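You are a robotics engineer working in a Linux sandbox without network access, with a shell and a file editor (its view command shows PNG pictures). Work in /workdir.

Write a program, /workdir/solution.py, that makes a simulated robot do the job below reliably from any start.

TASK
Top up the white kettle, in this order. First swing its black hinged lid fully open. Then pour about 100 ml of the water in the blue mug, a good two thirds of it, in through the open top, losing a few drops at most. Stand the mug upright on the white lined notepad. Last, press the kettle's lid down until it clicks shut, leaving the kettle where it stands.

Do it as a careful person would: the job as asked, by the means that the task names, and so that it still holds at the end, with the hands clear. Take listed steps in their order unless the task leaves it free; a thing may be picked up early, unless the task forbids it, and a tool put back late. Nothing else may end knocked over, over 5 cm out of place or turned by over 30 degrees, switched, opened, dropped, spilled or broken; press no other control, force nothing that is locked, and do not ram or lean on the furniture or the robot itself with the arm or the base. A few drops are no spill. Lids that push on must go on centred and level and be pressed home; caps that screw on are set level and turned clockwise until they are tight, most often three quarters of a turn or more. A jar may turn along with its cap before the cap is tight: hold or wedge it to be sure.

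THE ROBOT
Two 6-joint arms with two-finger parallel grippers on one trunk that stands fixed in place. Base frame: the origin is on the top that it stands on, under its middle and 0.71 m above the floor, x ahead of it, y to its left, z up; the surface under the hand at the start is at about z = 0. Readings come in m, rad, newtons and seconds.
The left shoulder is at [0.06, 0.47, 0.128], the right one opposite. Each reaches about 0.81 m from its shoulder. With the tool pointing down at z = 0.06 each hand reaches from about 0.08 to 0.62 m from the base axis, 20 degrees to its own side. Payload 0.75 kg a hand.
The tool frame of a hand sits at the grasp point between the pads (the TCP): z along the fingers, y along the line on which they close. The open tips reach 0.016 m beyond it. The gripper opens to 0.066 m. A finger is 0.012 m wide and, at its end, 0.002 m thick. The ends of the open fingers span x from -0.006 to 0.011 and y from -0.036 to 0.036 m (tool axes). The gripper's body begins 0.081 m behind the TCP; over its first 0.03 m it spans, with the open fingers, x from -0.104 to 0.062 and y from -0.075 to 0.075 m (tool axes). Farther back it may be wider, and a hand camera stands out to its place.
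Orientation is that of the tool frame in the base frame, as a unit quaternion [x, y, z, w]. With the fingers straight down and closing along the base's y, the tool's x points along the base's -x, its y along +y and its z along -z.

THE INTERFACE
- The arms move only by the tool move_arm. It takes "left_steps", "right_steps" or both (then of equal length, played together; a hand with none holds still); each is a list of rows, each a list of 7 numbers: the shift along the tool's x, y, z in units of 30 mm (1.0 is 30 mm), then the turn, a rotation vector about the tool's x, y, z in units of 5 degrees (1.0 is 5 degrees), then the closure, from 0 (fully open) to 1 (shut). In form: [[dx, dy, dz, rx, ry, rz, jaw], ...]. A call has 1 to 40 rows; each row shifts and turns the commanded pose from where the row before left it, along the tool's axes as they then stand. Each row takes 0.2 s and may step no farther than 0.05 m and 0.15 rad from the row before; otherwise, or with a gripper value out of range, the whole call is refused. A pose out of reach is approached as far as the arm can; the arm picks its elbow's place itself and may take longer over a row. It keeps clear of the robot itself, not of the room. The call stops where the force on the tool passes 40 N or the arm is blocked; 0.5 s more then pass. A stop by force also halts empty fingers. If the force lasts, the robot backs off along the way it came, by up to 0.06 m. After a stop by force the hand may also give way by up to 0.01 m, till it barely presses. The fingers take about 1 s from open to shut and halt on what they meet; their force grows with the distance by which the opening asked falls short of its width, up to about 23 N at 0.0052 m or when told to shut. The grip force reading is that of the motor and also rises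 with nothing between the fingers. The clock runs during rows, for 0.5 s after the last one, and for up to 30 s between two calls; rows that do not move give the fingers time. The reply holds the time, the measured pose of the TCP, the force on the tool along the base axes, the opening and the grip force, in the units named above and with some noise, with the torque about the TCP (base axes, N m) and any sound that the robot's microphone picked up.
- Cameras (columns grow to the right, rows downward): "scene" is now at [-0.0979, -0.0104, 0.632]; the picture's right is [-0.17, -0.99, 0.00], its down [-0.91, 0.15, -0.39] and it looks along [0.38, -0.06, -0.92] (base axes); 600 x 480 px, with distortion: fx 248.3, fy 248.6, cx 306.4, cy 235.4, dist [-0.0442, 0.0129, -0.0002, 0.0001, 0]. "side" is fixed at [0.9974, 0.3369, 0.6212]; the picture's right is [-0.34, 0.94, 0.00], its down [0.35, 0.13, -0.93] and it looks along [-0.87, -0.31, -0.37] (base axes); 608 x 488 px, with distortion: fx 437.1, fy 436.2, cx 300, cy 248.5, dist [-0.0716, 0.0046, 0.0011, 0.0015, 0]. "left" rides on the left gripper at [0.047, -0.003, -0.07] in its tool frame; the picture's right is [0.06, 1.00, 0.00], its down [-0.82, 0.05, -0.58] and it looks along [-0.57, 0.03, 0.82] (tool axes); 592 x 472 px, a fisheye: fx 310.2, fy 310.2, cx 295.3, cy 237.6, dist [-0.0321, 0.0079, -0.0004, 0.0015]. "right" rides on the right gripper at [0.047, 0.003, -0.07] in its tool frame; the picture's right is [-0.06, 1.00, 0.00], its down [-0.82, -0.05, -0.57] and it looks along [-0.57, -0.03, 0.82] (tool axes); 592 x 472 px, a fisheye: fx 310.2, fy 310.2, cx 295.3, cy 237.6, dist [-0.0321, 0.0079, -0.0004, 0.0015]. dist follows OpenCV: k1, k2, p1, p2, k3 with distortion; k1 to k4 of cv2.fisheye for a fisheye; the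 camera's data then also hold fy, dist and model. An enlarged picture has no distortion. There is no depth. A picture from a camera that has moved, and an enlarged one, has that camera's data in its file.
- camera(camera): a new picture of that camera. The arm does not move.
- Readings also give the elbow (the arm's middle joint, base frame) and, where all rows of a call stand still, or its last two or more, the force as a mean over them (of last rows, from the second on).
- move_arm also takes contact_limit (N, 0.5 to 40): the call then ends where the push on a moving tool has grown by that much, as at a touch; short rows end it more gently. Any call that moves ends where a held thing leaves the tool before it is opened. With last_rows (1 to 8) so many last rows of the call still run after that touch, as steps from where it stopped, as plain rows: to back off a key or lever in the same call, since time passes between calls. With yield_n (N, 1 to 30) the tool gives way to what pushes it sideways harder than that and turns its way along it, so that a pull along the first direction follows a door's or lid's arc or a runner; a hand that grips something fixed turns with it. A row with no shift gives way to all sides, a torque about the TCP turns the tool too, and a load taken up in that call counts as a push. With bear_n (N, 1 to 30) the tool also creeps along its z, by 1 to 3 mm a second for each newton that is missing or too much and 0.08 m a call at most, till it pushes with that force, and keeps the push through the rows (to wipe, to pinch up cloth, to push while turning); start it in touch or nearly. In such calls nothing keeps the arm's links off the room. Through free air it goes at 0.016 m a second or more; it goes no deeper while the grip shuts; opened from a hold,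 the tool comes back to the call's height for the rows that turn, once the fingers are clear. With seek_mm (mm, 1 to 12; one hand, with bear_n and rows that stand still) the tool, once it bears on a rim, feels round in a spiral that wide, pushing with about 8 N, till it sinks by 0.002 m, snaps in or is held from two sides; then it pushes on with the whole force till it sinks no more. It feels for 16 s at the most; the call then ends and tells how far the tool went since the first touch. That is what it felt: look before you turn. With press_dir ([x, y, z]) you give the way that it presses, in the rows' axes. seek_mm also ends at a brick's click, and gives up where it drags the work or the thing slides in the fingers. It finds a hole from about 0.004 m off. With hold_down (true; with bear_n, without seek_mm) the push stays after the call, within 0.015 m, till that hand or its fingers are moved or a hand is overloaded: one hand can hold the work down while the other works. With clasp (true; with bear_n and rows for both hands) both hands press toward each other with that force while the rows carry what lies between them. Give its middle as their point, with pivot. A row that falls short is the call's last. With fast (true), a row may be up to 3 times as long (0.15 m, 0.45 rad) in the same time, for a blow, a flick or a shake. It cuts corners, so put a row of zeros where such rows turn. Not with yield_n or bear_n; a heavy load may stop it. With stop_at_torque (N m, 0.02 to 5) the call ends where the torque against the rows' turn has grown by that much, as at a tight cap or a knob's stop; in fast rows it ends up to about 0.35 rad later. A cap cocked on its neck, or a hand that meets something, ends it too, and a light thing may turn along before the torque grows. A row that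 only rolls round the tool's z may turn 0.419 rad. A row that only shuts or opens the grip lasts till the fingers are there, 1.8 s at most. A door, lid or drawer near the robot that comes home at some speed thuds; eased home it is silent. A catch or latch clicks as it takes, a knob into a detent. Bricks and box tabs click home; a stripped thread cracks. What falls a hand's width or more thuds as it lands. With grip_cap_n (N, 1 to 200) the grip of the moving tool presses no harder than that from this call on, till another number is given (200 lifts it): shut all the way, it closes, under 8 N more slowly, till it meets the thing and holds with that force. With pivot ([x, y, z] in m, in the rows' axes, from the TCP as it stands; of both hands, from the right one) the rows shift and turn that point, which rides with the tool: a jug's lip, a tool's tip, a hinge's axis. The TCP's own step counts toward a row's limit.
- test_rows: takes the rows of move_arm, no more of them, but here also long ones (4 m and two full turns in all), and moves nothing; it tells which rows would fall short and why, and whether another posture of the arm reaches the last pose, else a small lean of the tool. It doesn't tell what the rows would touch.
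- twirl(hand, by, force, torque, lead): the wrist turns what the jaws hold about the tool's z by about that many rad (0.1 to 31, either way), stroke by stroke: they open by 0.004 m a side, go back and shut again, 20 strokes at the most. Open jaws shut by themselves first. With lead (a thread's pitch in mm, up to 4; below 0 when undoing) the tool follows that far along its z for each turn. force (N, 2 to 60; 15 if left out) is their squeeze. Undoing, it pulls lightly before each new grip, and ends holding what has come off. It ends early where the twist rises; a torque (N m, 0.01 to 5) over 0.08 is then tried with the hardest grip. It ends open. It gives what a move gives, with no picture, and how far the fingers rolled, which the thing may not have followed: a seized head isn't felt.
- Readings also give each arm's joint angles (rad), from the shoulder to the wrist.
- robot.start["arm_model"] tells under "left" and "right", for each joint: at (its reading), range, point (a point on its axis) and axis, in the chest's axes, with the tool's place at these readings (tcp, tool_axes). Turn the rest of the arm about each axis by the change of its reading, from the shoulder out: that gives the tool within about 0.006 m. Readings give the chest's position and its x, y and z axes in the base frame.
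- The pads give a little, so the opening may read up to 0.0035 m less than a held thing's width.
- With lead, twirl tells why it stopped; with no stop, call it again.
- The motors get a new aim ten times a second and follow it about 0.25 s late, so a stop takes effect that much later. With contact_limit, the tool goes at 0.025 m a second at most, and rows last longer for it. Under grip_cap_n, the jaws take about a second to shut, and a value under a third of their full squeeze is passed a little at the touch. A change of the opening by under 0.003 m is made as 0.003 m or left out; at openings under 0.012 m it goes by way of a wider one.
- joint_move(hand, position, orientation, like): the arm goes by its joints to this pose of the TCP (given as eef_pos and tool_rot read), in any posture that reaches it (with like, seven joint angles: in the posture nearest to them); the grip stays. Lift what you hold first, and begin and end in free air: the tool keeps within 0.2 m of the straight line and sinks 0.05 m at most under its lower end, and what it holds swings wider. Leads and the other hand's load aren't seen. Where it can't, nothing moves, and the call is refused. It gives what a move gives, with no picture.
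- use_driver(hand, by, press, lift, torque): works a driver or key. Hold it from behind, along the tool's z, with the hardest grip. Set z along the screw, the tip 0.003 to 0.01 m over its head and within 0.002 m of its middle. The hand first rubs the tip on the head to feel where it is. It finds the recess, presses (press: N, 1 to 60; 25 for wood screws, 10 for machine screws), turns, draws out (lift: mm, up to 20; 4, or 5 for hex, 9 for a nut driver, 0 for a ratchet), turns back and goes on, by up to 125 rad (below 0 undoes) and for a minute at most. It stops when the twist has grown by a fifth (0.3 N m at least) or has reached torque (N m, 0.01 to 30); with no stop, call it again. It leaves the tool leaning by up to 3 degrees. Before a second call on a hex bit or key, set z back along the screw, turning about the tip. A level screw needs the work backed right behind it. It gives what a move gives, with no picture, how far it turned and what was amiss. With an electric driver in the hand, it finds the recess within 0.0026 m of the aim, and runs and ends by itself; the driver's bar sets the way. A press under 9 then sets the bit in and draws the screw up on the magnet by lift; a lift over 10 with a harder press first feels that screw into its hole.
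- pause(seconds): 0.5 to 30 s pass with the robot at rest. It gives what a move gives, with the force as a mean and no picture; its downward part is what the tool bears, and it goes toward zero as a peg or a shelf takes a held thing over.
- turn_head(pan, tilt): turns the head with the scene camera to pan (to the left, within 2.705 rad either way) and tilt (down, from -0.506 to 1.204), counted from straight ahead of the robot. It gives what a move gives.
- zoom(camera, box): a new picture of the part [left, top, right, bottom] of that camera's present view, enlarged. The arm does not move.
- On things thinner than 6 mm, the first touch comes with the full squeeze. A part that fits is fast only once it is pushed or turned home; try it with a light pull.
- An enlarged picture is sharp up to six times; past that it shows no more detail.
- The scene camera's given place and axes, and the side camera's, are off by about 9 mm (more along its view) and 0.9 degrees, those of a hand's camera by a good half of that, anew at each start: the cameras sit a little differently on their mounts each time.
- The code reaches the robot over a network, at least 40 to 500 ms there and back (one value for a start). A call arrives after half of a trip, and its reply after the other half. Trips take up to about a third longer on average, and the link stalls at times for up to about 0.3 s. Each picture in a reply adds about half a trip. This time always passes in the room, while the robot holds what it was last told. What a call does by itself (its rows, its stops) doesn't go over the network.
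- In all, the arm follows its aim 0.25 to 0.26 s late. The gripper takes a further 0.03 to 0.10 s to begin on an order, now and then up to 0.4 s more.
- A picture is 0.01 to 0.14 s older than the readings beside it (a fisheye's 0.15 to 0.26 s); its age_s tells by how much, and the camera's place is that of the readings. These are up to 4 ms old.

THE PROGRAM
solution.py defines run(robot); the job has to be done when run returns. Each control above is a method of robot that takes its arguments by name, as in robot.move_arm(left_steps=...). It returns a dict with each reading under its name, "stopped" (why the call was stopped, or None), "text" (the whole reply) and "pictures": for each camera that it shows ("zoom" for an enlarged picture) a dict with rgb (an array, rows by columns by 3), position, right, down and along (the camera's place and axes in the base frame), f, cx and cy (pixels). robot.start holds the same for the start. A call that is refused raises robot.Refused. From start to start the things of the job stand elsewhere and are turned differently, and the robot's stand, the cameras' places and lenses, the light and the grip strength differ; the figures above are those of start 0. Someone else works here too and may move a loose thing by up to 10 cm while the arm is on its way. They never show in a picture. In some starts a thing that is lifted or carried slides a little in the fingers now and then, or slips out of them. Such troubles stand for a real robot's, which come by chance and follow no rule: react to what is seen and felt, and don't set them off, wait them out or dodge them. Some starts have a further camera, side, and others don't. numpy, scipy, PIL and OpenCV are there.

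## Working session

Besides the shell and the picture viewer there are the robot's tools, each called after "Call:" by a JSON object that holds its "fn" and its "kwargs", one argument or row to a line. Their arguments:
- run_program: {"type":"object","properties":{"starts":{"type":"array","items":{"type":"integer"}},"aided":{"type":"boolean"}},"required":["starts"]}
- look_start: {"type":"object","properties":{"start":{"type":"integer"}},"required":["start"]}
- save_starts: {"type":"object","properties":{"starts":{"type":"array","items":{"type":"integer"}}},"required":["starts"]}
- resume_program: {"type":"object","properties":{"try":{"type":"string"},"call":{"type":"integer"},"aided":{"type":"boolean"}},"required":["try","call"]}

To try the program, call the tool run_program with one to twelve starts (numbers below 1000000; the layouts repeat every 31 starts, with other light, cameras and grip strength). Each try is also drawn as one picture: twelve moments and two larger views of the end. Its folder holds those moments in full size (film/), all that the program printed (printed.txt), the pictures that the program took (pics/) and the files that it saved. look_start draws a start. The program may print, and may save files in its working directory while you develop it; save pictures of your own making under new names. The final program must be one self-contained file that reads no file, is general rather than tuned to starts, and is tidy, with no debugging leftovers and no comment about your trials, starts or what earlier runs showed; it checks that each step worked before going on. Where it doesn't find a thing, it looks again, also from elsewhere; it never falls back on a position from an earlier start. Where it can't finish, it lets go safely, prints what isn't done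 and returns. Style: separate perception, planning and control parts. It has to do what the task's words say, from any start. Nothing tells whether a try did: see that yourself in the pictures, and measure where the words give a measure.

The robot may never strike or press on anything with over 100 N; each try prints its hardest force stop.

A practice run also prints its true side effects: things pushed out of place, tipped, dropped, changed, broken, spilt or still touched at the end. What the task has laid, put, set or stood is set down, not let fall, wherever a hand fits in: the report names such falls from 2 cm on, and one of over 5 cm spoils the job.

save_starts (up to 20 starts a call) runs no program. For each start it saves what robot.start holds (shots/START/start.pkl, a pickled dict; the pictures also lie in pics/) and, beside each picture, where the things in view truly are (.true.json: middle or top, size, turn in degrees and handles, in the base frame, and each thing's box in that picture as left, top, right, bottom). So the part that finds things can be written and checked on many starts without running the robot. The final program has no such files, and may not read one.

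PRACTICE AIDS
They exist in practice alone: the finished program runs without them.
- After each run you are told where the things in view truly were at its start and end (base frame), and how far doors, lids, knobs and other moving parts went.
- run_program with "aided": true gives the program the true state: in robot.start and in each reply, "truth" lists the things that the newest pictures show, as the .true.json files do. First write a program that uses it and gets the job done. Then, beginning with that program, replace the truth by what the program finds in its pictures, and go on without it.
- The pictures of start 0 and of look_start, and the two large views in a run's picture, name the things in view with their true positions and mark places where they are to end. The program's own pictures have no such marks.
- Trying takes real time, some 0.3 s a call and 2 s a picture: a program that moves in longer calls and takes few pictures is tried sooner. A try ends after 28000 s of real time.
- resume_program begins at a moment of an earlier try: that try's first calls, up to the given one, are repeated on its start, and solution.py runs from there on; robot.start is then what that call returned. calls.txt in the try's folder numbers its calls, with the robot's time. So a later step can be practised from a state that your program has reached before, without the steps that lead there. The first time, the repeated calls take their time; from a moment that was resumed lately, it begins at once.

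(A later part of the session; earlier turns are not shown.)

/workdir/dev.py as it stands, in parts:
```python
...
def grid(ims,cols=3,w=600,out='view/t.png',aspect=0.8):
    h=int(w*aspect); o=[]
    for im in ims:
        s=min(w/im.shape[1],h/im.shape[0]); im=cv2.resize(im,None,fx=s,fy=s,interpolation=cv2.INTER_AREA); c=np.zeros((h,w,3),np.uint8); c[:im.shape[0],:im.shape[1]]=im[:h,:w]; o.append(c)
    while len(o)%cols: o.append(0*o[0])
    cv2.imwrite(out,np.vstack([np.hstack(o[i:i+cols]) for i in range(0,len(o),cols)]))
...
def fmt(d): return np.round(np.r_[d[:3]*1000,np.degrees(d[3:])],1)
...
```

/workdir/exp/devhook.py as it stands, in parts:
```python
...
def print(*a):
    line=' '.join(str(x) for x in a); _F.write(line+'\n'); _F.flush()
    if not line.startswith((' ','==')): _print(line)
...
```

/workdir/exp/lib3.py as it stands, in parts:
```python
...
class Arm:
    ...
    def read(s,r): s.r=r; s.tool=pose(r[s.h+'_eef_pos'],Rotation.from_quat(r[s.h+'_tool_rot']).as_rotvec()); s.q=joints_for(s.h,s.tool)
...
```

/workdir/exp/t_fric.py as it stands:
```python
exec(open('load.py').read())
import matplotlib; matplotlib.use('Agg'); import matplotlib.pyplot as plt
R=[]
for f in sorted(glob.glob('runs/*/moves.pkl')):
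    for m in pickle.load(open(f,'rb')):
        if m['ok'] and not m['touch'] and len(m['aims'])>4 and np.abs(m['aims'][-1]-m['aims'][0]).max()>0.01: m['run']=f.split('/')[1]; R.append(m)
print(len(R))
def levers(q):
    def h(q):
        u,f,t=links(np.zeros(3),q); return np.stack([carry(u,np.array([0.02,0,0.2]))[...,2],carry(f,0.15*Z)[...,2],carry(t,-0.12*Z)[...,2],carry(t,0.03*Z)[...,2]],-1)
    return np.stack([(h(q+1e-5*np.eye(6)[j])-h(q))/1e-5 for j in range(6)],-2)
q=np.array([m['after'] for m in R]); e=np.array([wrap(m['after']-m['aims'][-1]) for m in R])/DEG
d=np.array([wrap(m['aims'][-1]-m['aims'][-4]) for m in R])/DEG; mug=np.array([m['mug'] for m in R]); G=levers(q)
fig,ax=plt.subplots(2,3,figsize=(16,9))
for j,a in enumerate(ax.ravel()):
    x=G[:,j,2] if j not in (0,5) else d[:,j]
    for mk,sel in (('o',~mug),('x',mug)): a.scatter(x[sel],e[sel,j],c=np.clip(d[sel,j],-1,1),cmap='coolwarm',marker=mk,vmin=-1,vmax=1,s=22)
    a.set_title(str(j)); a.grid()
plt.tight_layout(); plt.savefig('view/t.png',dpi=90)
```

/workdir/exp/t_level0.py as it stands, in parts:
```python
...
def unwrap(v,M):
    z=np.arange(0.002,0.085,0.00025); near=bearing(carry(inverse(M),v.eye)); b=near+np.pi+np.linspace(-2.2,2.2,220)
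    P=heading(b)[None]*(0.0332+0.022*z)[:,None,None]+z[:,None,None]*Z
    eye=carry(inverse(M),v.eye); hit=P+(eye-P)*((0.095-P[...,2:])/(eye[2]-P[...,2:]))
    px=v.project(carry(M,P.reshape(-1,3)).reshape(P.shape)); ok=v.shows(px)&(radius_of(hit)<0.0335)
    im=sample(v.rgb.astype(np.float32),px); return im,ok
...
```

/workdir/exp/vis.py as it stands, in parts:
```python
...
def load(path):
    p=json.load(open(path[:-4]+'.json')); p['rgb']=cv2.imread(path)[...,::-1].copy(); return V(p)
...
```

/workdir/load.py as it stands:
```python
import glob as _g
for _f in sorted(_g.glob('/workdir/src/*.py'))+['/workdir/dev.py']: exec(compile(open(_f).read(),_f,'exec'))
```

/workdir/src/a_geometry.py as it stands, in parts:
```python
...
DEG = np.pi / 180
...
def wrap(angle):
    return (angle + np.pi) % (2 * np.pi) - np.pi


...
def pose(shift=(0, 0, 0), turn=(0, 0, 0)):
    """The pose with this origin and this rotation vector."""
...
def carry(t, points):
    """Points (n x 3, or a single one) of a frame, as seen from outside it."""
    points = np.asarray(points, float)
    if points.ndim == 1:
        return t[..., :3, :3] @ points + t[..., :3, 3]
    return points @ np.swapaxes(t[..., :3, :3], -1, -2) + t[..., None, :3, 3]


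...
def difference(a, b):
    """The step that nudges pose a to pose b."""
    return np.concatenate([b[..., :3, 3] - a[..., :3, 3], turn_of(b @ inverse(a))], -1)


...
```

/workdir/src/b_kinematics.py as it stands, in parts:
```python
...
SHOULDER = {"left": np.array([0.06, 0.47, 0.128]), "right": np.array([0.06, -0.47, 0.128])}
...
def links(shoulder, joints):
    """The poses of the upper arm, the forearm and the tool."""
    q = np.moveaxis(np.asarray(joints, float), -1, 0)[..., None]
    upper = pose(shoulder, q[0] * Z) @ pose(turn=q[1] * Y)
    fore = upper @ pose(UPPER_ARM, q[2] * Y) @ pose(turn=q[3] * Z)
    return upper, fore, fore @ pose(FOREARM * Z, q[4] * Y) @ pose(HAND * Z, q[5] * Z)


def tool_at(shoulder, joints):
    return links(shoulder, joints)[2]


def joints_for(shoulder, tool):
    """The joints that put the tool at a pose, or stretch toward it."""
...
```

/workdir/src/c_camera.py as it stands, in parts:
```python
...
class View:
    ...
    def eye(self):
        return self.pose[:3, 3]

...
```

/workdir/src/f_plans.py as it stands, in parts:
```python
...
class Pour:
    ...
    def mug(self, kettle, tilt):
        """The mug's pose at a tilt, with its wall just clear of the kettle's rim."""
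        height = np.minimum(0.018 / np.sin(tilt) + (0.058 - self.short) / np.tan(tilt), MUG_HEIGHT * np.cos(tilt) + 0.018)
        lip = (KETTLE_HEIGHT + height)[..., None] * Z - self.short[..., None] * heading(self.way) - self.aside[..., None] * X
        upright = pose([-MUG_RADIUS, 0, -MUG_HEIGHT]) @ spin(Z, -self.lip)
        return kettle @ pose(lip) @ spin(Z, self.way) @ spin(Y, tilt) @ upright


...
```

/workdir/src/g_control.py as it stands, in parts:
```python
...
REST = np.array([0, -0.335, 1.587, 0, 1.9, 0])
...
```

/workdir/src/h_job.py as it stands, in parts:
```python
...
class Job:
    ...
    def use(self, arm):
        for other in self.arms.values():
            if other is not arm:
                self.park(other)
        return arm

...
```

View /workdir/view/t.png

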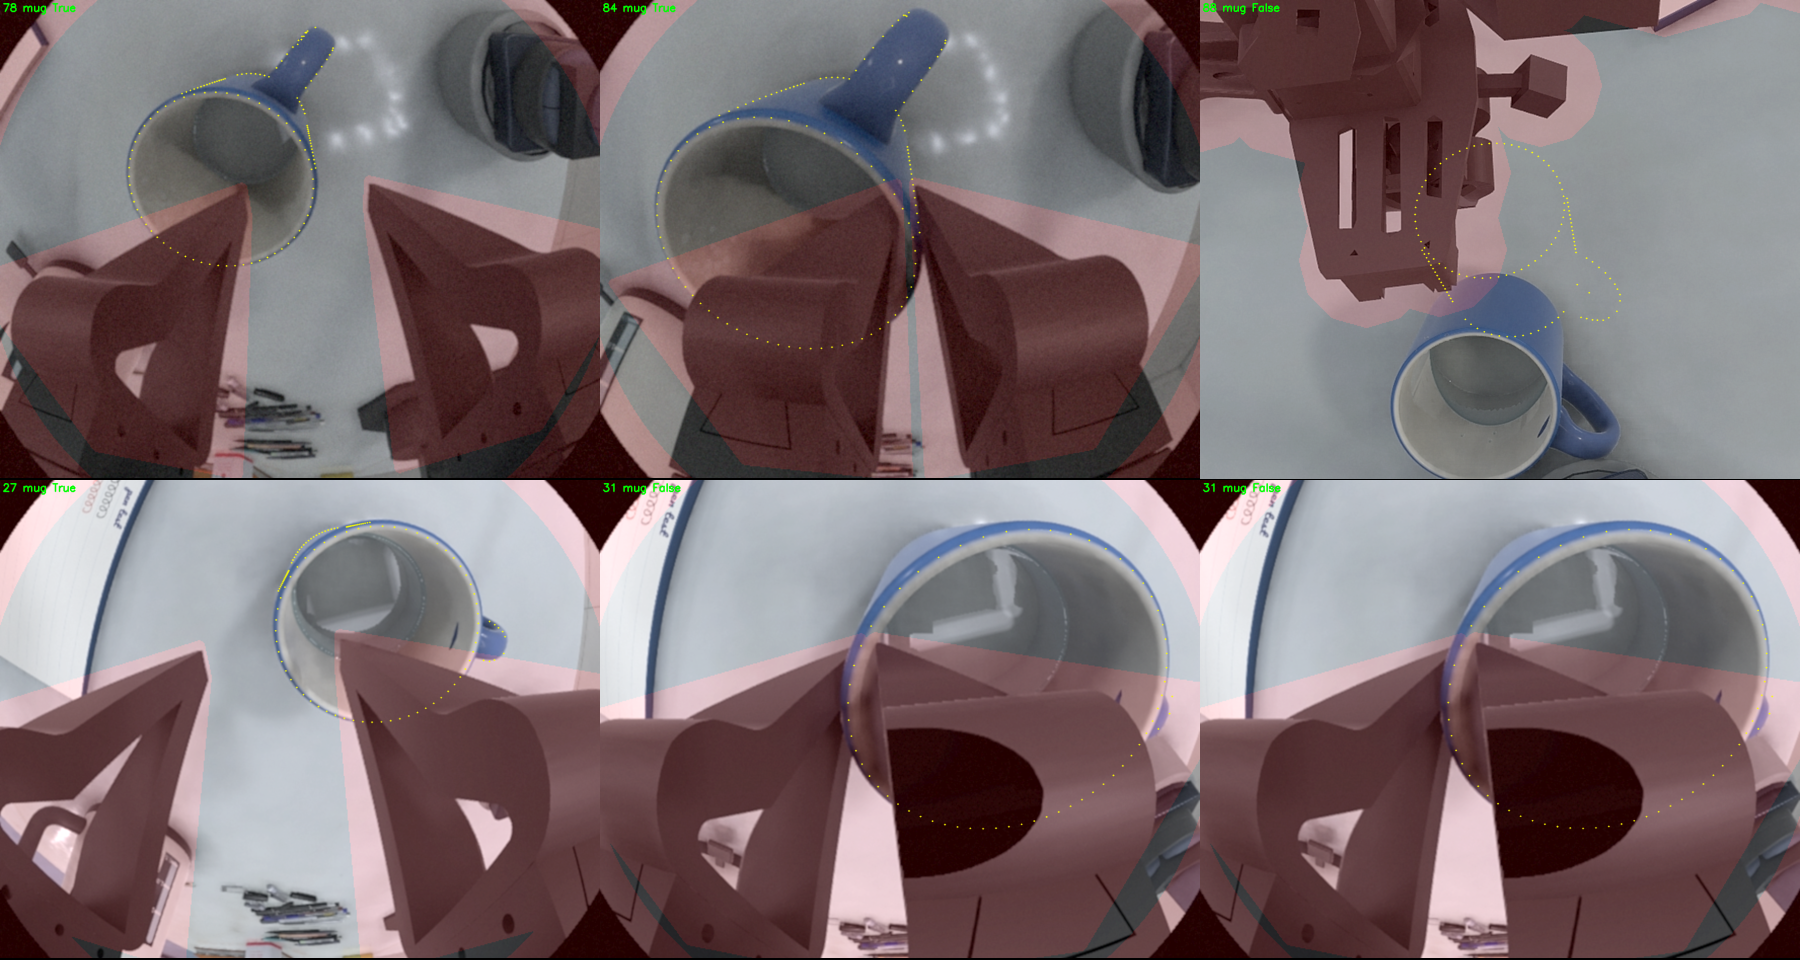

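```bash
cd /workdir; cat >> dev.py <<'EOF'
def scatter(x,y,c=None,mark=None,title='',w=500,h=380):
    im=np.full((h,w,3),255,np.uint8); x0,x1,y0,y1=min(x),max(x),min(y),max(y); x1+=1e-9; y1+=1e-9
    P=lambda a,b:(int(40+(a-x0)/(x1-x0)*(w-55)),int(h-25-(b-y0)/(y1-y0)*(h-50)))
    for t in np.linspace(0,1,5):
        a,b=x0+t*(x1-x0),y0+t*(y1-y0); cv2.putText(im,f'{a:.3g}',(P(a,y0)[0]-18,h-6),0,0.4,(0,0,0)); cv2.putText(im,f'{b:.2g}',(0,P(x0,b)[1]),0,0.4,(0,0,0))
    if y0<0<y1: cv2.line(im,P(x0,0),P(x1,0),(200,200,200))
    for i in range(len(x)):
        k=0 if c is None else float(np.clip(c[i],-1,1)); col=(int(128-127*k),int(160*(1-abs(k))),int(128+127*k))
        cv2.drawMarker(im,P(x[i],y[i]),col,cv2.MARKER_TILTED_CROSS,8,1) if mark is not None and mark[i] else cv2.circle(im,P(x[i],y[i]),2,col,-1)
    cv2.putText(im,title,(50,15),0,0.5,(0,0,0)); return im
EOF
python - <<'EOF'
s=open('/workdir/exp/t_fric.py').read().replace("import matplotlib; matplotlib.use('Agg'); import matplotlib.pyplot as plt\n","")
s=s[:s.index('fig,ax')]+"grid([scatter(G[:,j,2] if j not in (0,5) else d[:,j].clip(-5,5),e[:,j],d[:,j],mug,str(j)) for j in range(6)],3,500,aspect=0.76)\n"
open('/workdir/exp/t_fric.py','w').write(s)
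EOF
OMP_NUM_THREADS=1 python exp/t_fric.py
```

```text
224
```

View /workdir/view/t.png

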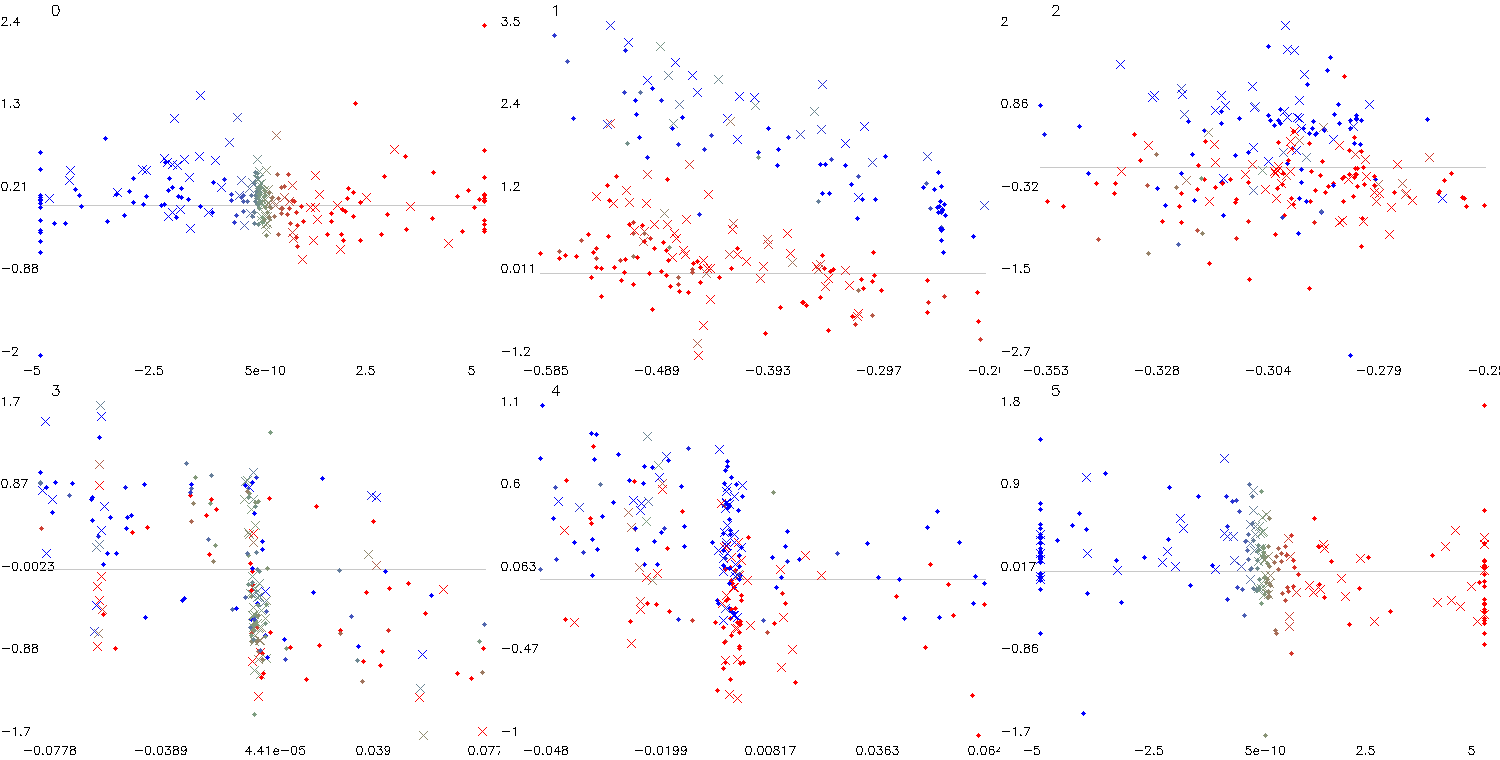

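```bash
cd /workdir; cat > exp/t_fric2.py <<'EOF'
exec(open('load.py').read())
from scipy.optimize import least_squares
import sys
R=[]
for f in sorted(glob.glob('runs/*/moves.pkl')):
    if int(f[5:8])<int(sys.argv[1]): continue
    seg={'left':0,'right':0}; first={}
    for m in pickle.load(open(f,'rb')):
        key=(f.split('/')[1],m['hand'],seg[m['hand']]); first.setdefault(key,m['aims'][0]); m['key']=key; m['q0']=first[key]
        if not m['ok']: seg[m['hand']]+=1
        elif not m['touch'] and len(m['aims'])>4 and np.abs(m['aims'][-1]-m['aims'][0]).max()>0.01: R.append(m)
keys=sorted({m['key'] for m in R}); print(len(R),len(keys))
def levers(q):
    def h(q):
        u,f,t=links(np.zeros(3),q); return np.stack([carry(u,np.array([0.02,0,0.2]))[...,2],carry(f,0.15*Z)[...,2],carry(t,-0.12*Z)[...,2],carry(t,0.03*Z)[...,2]],-1)
    return np.stack([(h(q+1e-5*np.eye(6)[j])-h(q))/1e-5 for j in range(6)],-2)
q=np.array([m['after'] for m in R]); aim=np.array([m['aims'][-1] for m in R]); mug=np.array([m['mug'] for m in R]); G=levers(q)
ki=np.array([keys.index(m['key']) for m in R]); P0=np.array([tool_at(np.zeros(3),m['q0'])[:3,3] for m in R])
def state(m,W):
    a=np.unwrap(m['aims'],axis=0); x=m['before']+wrap(a[0]-m['before']); x=np.clip(a[0]-x,-W,W)
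    for d in np.diff(a,axis=0): x=np.clip(x+d,-W,W)
    return x/W
W=np.array([0.2,0.9,0.4,0.3,0.25,0.2])*DEG
s=np.array([state(m,W) for m in R]); v=np.array([wrap(m['aims'][-2]-m['aims'][-3]) for m in R])/DEG
def resid(p,useD=True):
    c=p[:30].reshape(5,6); D=p[30:].reshape(-1,6)[ki]*useD
    T=tool_at(np.zeros(3),aim); T=pose(P0+D[:,:3]*1e-3,D[:,3:]*DEG)@pose(-P0)@T
    e=wrap(q-joints_for(np.zeros(3),T))/DEG
    own=-G[:,:,2]; ext=-G[:,:,3]*mug[:,None]
    return e-(c[0]*own+c[1]*ext-s*(c[2]+c[3]*np.abs(own+0.25*ext))-c[4]*v)
for useD in (False,True):
    r=least_squares(lambda p:np.r_[resid(p,useD).ravel()/0.25,p[:30]*0.1,(p[30:].reshape(-1,6)/[3,3,3,0.5,0.5,0.5]).ravel()],np.zeros(30+6*len(keys)),loss='soft_l1')
    print(r.x[:30].reshape(5,6).round(2)); e=resid(r.x,useD); print('res',e.std(0).round(2),np.abs(e).max(0).round(2))
for k,d in zip(keys,r.x[30:].reshape(-1,6)):
    m=[m for m in R if m['key']==k]; T=tool_at(SHOULDER[k[1]],m[0]['q0']); print(k,len(m),d.round(2),'to nominal',fmt(difference(T,tool_at(SHOULDER[k[1]],REST))) if k[2]==0 else '')
grid([scatter(G[:,j,2] if j not in (0,5) else v[:,j],e[:,j],s[:,j],mug,str(j)) for j in range(6)],3,500,aspect=0.76)
EOF
OMP_NUM_THREADS=1 python exp/t_fric2.py 16
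```

```text
224 16
[[ 0.    2.12  0.23  9.4   5.09 -0.  ]
 [ 0.    1.14  0.85 -1.86  2.05  0.  ]
 [ 0.13  0.37  0.1   0.16  0.14  0.16]
 [-0.    1.33  0.89  1.41  0.13  0.  ]
 [-0.05 -0.05 -0.   -0.02  0.05  0.  ]]
res [0.37 0.43 0.54 0.6  0.3  0.39] [2.27 1.53 3.09 1.61 0.88 1.96]
[[ 0.    2.63  1.5   4.25  1.22  0.  ]
 [-0.    1.14  0.41  2.93  2.11 -0.  ]
 [ 0.13  0.3   0.31  0.12  0.09  0.17]
 [-0.    1.54  0.28  1.43  1.19 -0.  ]
 [ 0.01  0.01  0.02  0.01  0.06  0.01]]
res [0.12 0.28 0.36 0.16 0.25 0.23] [0.44 1.08 1.85 0.62 0.83 0.8 ]
('016_start0', 'left', 0) 11 [-0.83 -0.14  3.2   0.02 -0.7  -0.05] to nominal [ 0.1  0.2 -0.2 -0.1  0.1  0. ]
('016_start0', 'right', 0) 18 [-0.15  0.48  3.27 -0.1  -0.65  0.12] to nominal [ 0.7  0.3 -1.   0.1  0.3 -0.1]
('017_start1', 'left', 0) 18 [-0.71 -0.18  2.32  0.09 -0.75  0.01] to nominal [ 0.5  0.4 -1.1 -0.   0.3 -0.1]
('017_start1', 'right', 0) 30 [-2.72 -1.87  4.39  0.54 -0.72 -0.09] to nominal [   5.8 -172.8  -77.1    0.3    0.3   -0. ]
('017_start15', 'left', 0) 17 [-0.52 -0.26  2.7   0.1  -0.6  -0.09] to nominal [-0.1  0.2 -1.6 -0.1  0.4 -0.1]
('017_start15', 'right', 0) 21 [-0.61  0.28  3.25  0.08 -0.84  0.06] to nominal [ 0.5  0.1 -1.2  0.1  0.1  0.2]
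('017_start18', 'left', 0) 5 [-0.55  0.76  5.22  0.3  -0.62  0.03] to nominal [ 0.6  0.2 -1.6 -0.1  0.3  0.2]
('017_start18', 'left', 1) 11 [-0.87  0.42  9.96 -1.   -0.69 -0.04] to nominal 
('017_start18', 'right', 0) 18 [-0.8   0.61  3.45 -0.14 -0.57  0.05] to nominal [ 0.2  0.3 -1.4  0.1  0.3 -0.2]
('017_start21', 'left', 0) 11 [-1.43 -0.21  3.18  0.01 -0.63  0.05] to nominal [ 0.8  0.  -1.  -0.1  0.3 -0.1]
('017_start21', 'left', 1) 12 [ 0.77  1.43 12.18 -1.25  0.07  0.1 ] to nominal 
('017_start21', 'right', 0) 4 [-0.82  1.26  4.1  -0.17 -0.45 -0.11] to nominal [ 0.4 -0.  -1.4 -0.   0.3 -0.2]
('017_start21', 'right', 1) 1 [-0.86 -2.    4.78  0.97 -0.1  -0.24] to nominal 
('017_start6', 'left', 0) 13 [ 0.12 -0.57  3.04  0.11 -0.84  0.01] to nominal [ 0.6 -0.1 -1.4 -0.1  0.3 -0.1]
('017_start6', 'right', 0) 18 [-0.57  0.23  2.88  0.02 -0.65 -0.05] to nominal [ 0.6 -0.  -1.1  0.1  0.1 -0.2]
('017_start9', 'right', 0) 16 [ 0.39  0.14  3.82 -0.02 -0.8   0.06] to nominal [ 0.6  0.1 -1.1  0.2  0.1  0.1]
```

```bash
cd /workdir; cat >> exp/t_fric2.py <<'EOF'
e=resid(r.x)
dT=difference(tool_at(np.zeros(3),q-e*DEG),tool_at(np.zeros(3),q)); print('cart',fmt(dT.std(0)))
for j in range(6):
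    same=ki[1:]==ki[:-1]; print(j,'autocorr',np.corrcoef(e[1:,j][same],e[:-1,j][same])[0,1].round(2),'per-run friction',np.array([-(e[ki==k,j]*s[ki==k,j]).mean() for k in range(len(keys)) if (ki==k).sum()>9]).round(2))
print(np.corrcoef(e.T).round(2))
for i in np.argsort(-np.abs(dT[:,:3]).max(1))[:10]:
    m=R[i]; print(m['key'],m['n'],len(m['aims']),fmt(dT[i]),'q',(q[i]/DEG).round(0),'e',e[i].round(1),'s',s[i].round(1),'v',v[i].round(1),m['mug'])
EOF
OMP_NUM_THREADS=1 python exp/t_fric2.py 16 | tail -24
```

```text
('017_start9', 'right', 0) 16 [ 0.39  0.14  3.82 -0.02 -0.8   0.06] to nominal [ 0.6  0.1 -1.1  0.2  0.1  0.1]
cart [0.8 0.9 2.2 0.3 0.2 0.2]
0 autocorr 0.11 per-run friction [ 0.07  0.05 -0.02  0.02 -0.03 -0.03 -0.   -0.01  0.02  0.03 -0.   -0.   -0.07]
1 autocorr 0.04 per-run friction [-0.04  0.03 -0.16 -0.03  0.04  0.05  0.1  -0.   -0.1   0.04  0.06 -0.04 -0.02]
2 autocorr 0.02 per-run friction [ 0.11  0.06  0.   -0.04 -0.06  0.11 -0.34  0.05  0.04  0.   -0.14  0.07  0.06]
3 autocorr -0.05 per-run friction [-0.09  0.07  0.02  0.01  0.01 -0.01  0.05  0.    0.01 -0.11  0.02 -0.   -0.01]
4 autocorr -0.01 per-run friction [ 0.09  0.06  0.03 -0.06 -0.04  0.12 -0.12  0.1  -0.14 -0.01 -0.02  0.01 -0.05]
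5 autocorr 0.11 per-run friction [-0.09  0.09  0.03 -0.04  0.04  0.03  0.13 -0.01  0.01 -0.14  0.02  0.01  0.03]
[[ 1.   -0.03  0.04 -0.25  0.02  0.46]
 [-0.03  1.   -0.47  0.    0.29 -0.01]
 [ 0.04 -0.47  1.   -0.07 -0.68  0.12]
 [-0.25  0.   -0.07  1.    0.05 -0.42]
 [ 0.02  0.29 -0.68  0.05  1.   -0.02]
 [ 0.46 -0.01  0.12 -0.42 -0.02  1.  ]]
('017_start1', 'left', 0) 89 13 [ -0.9   0.9 -11.9   1.1   0.3  -0.2] q [-78.  37.  61.  -4.  83.  44.] e [-0.1  1.1  0.4 -0.  -0.3  0.2] s [ 1.   0.7  1.  -1.  -1.   1. ] v [ 0.   0.2  1.5 -0.1 -1.7  0.1] True
('017_start6', 'right', 0) 50 15 [ 2.1  2.1 -9.3 -0.9  1.3 -0.2] q [ 35.  27.  74.  81.  83. 121.] e [ 0.1  1.   0.1 -0.  -0.2  0.6] s [-1.  1.  1.  1.  1. -1.] v [-0.4  0.3  1.3  2.5  0.6 -2. ] True
('017_start1', 'left', 0) 65 14 [-0.2  0.6 -8.5  0.9  0.4  0.3] q [ -85.   33.   52.   -3.   96. -146.] e [ 0.1  0.5  0.8 -0.3 -0.4 -0.2] s [-0.8  1.  -1.   1.   1.  -1. ] v [-0.   0.3 -2.3  0.   2.  -0. ] True
('017_start15', 'right', 0) 75 5 [ 0.8 -0.5  8.4  0.6 -0.2 -0.1] q [83. 24. 76. -1. 80.  5.] e [-0.  -0.8 -0.3 -0.1  0.5  0.1] s [ 1.  0.  1. -1. -1.  1.] v [ 0.2  0.2  1.2 -0.2 -1.2  0.2] False
('017_start1', 'left', 0) 82 8 [-2.4  3.   8.1 -0.7 -0.4  0.1] q [-63.  16.  56.  31.  73.  38.] e [-0.2 -0.8 -0.1  0.2  0.3 -0.2] s [ 1. -1. -1. -1.  1.  1.] v [ 0.4 -0.  -1.5 -0.4  0.8  1.3] True
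('017_start1', 'left', 0) 74 16 [-1.6  1.   7.8 -0.8 -0.3 -0.2] q [-66.  16.  63.  33.  69.  32.] e [-0.1 -0.7 -0.3 -0.1 -0.   0.1] s [-1.   0.2  1.   1.  -1.  -1. ] v [-0.2  0.1  0.5  0.2 -0.3 -0.5] True
('017_start21', 'right', 0) 77 5 [ 0.3 -0.4  7.3  0.8 -0.2 -0. ] q [80. 28. 68.  1. 83.  0.] e [-0.  -0.9  0.1 -0.1  0.   0. ] s [ 1.   0.1  1.  -1.  -1.   1. ] v [ 0.3  0.2  1.4 -0.2 -1.6  0.4] False
('017_start6', 'left', 0) 81 5 [-1.4  0.   6.4 -0.3 -0.7 -0. ] q [ -21.   48.   51. -100.   94. -141.] e [-0.  -0.5 -0.2 -0.  -0.  -0.1] s [-1. -1.  1. -1. -1.  1.] v [-1.  -0.4  0.7 -0.2 -1.   0.2] False
('017_start6', 'left', 0) 22 10 [-1.6  1.1  6.2 -0.2 -0.6 -0. ] q [ -18.   46.   53. -100.   96. -140.] e [ 0.1 -0.7  0.   0.   0.1 -0. ] s [ 1.   0.3 -1.   1.   1.  -1. ] v [ 0.9  0.3 -0.2  0.3  0.9 -0.2] False
('017_start21', 'left', 0) 22 11 [ 1.3 -1.6 -6.   0.3  0.8  0.1] q [-12.  33.  43. -61.  96.  -7.] e [-0.2  0.5  0.3  0.2 -0.2 -0.1] s [ 1.   0.9 -1.  -1.   1.  -1. ] v [ 0.9  0.2 -1.3 -0.2  1.3 -0.4] False
```

```bash
cd /workdir; cat > exp/r1.py <<'EOF'
def run(robot):
    print(robot.start.get('right_finger_gap'))
    for i in range(12):
        r=robot.move_arm(right_steps=[[0,0,-0.01/0.03,0,0,0,1]])
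        c=robot.camera(camera='right'); m=[t for t in c['truth'] if t['name']=='mug']
        print(i,r['clock'],r['right_eef_pos'],r['right_finger_gap'],r['right_grasp_force'],r['stopped'],[l for l in r['text'].splitlines() if l.startswith('heard')],m and (m[0]['centre'],m[0]['tilt'],m[0]['foot_top_z']))
EOF
cp exp/r1.py solution.py; sed -n '82,87p' runs/017_start21/calls.txt
```

```text
82 155.0 s move_arm
83 156.7 s move_arm
84 156.8 s camera
85 160.6 s move_arm
86 160.7 s camera
87 160.8 s zoom
```

Call:
{"fn": "resume_program", "kwargs": {
  "try": "017_start21",
  "call": 84,
  "aided": true
}}

```text
start 21: the program ran to its end; ended at 168 s after 24 calls; force stops 1, the hardest at 40 N; side effects: none; picture: runs/018_start21/film.png
truly, at the start (base frame, m): kettle lid middle [0.438, 0.138, 0.199], turned to -0.0 degrees (shut 0.0, open 82.0); mug middle [0.052, -0.106, 0.048], turned 174.0 degrees; kettle middle [0.466, 0.13, 0.098], turned -14.0 degrees; scribble pad middle [0.405, -0.2, 0.005], turned 105.0 degrees; grey twin marker middle [0.324, 0.426, 0.011], turned -88.0 degrees; wooden pen tray middle [0.285, -0.45, 0.012], turned 0.0 degrees; short grey twin marker cap middle [0.26, 0.424, 0.011], turned 92.0 degrees; frosted gel pen middle [0.3, 0.481, 0.004], turned -97.0 degrees; blue gel pen middle [0.29, 0.414, 0.009], turned -89.0 degrees; white gel pen middle [0.286, 0.456, 0.004], turned -90.0 degrees; long grey twin marker cap middle [0.363, 0.427, 0.012], turned -88.0 degrees; black charcoal pencil middle [0.308, 0.441, 0.004], turned -88.0 degrees; red twin marker middle [0.323, 0.432, 0.005], turned -88.0 degrees; white gel pen cap middle [0.34, 0.456, 0.004], turned -90.0 degrees; blue gel pen cap middle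 [0.35, 0.416, 0.009], turned -89.0 degrees; red gel pen middle [0.293, 0.42, 0.004], turned -88.0 degrees
truly, at the end (base frame, m): kettle lid middle [0.487, 0.126, 0.256], turned to 81.8 degrees (shut 0.0, open 82.0); mug middle [0.133, 0.009, 0.048], turned -132.0 degrees; kettle middle [0.466, 0.131, 0.098], turned -14.0 degrees; scribble pad middle [0.405, -0.2, 0.005], turned 105.0 degrees; grey twin marker middle [0.324, 0.426, 0.011], turned -88.0 degrees; short grey twin marker cap middle [0.26, 0.424, 0.011], turned 92.0 degrees; frosted gel pen middle [0.3, 0.481, 0.004], turned -97.0 degrees; blue gel pen middle [0.29, 0.414, 0.009], turned -89.0 degrees; white gel pen middle [0.286, 0.456, 0.004], turned -90.0 degrees; right table drawer middle [0.092, -0.14, -0.098], slid to 0.0 (shut 0.0, open 0.28); black charcoal pencil middle [0.308, 0.441, 0.004], turned -88.0 degrees; red twin marker middle [0.323, 0.432, 0.005], turned -88.0 degrees; long grey twin marker cap middle [0.363, 0.427, 0.012], turned -88.0 degrees; short red twin marker cap middle [0.258, 0.43, 0.004], turned 92.0 degrees; white gel pen cap middle [0.34, 0.456, 0.004], turned -90.0 degrees; red gel pen middle [0.293, 0.42, 0.004], turned -88.0 degrees
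truly, parts that move: kettle lid turns from 0 (shut) to 82 (open) degrees: -0 at the start, -0 to 82 on the way, 81.8 at the end; kettle switch turns from 0 (shut) to 14 (open) degrees: -0 at the start, -0 to -0 on the way, 0 at the end; right table drawer slides from 0 (shut) to 280 (open) mm: 0 at the start, 0 to 0 on the way, 0 at the end
0.005
0 157.6 [0.1402, 0.0189, 0.0822] 0.005 33.1 None [] ([0.166, -0.006, 0.049], 1, [0.0, 0.097])
1 158.4 [0.1401, 0.0189, 0.0886] 0.005 32.9 None [] ([0.166, -0.007, 0.055], 1, [0.007, 0.104])
2 159.3 [0.1406, 0.0177, 0.0942] 0.005 33.0 None [] ([0.166, -0.008, 0.061], 2, [0.012, 0.111])
3 160.2 [0.1404, 0.0177, 0.1005] 0.005 32.9 None [] ([0.166, -0.008, 0.068], 2, [0.018, 0.117])
4 161.0 [0.1413, 0.0183, 0.1077] 0.005 33.0 None [] ([0.167, -0.008, 0.075], 2, [0.025, 0.125])
5 162.0 [0.142, 0.0178, 0.1144] 0.005 32.8 None [] ([0.168, -0.008, 0.082], 3, [0.032, 0.133])
6 162.8 [0.142, 0.0182, 0.1237] 0.005 33.1 None [] ([0.166, -0.007, 0.086], 6, [0.032, 0.141])
7 164.1 [0.1419, 0.0194, 0.1372] 0.0 26.2 stopped in row 1 (right hand): the held thing left the tool; the commanded pose is now the measured one [] ([0.133, 0.009, 0.048], 0, [0.0, 0.095])
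8 165.0 [0.1416, 0.0188, 0.1433] 0.0 25.9 None [] ([0.133, 0.009, 0.048], 0, [0.0, 0.095])
9 165.9 [0.1418, 0.0194, 0.1541] 0.0 25.7 None [] ([0.133, 0.009, 0.048], 0, [0.0, 0.095])
10 166.7 [0.1408, 0.0194, 0.1625] 0.0 25.7 None [] ([0.133, 0.009, 0.048], 0, [0.0, 0.095])
11 167.6 [0.1406, 0.0192, 0.1734] 0.0 25.4 None [] ([0.133, 0.009, 0.048], 0, [0.0, 0.095])
```

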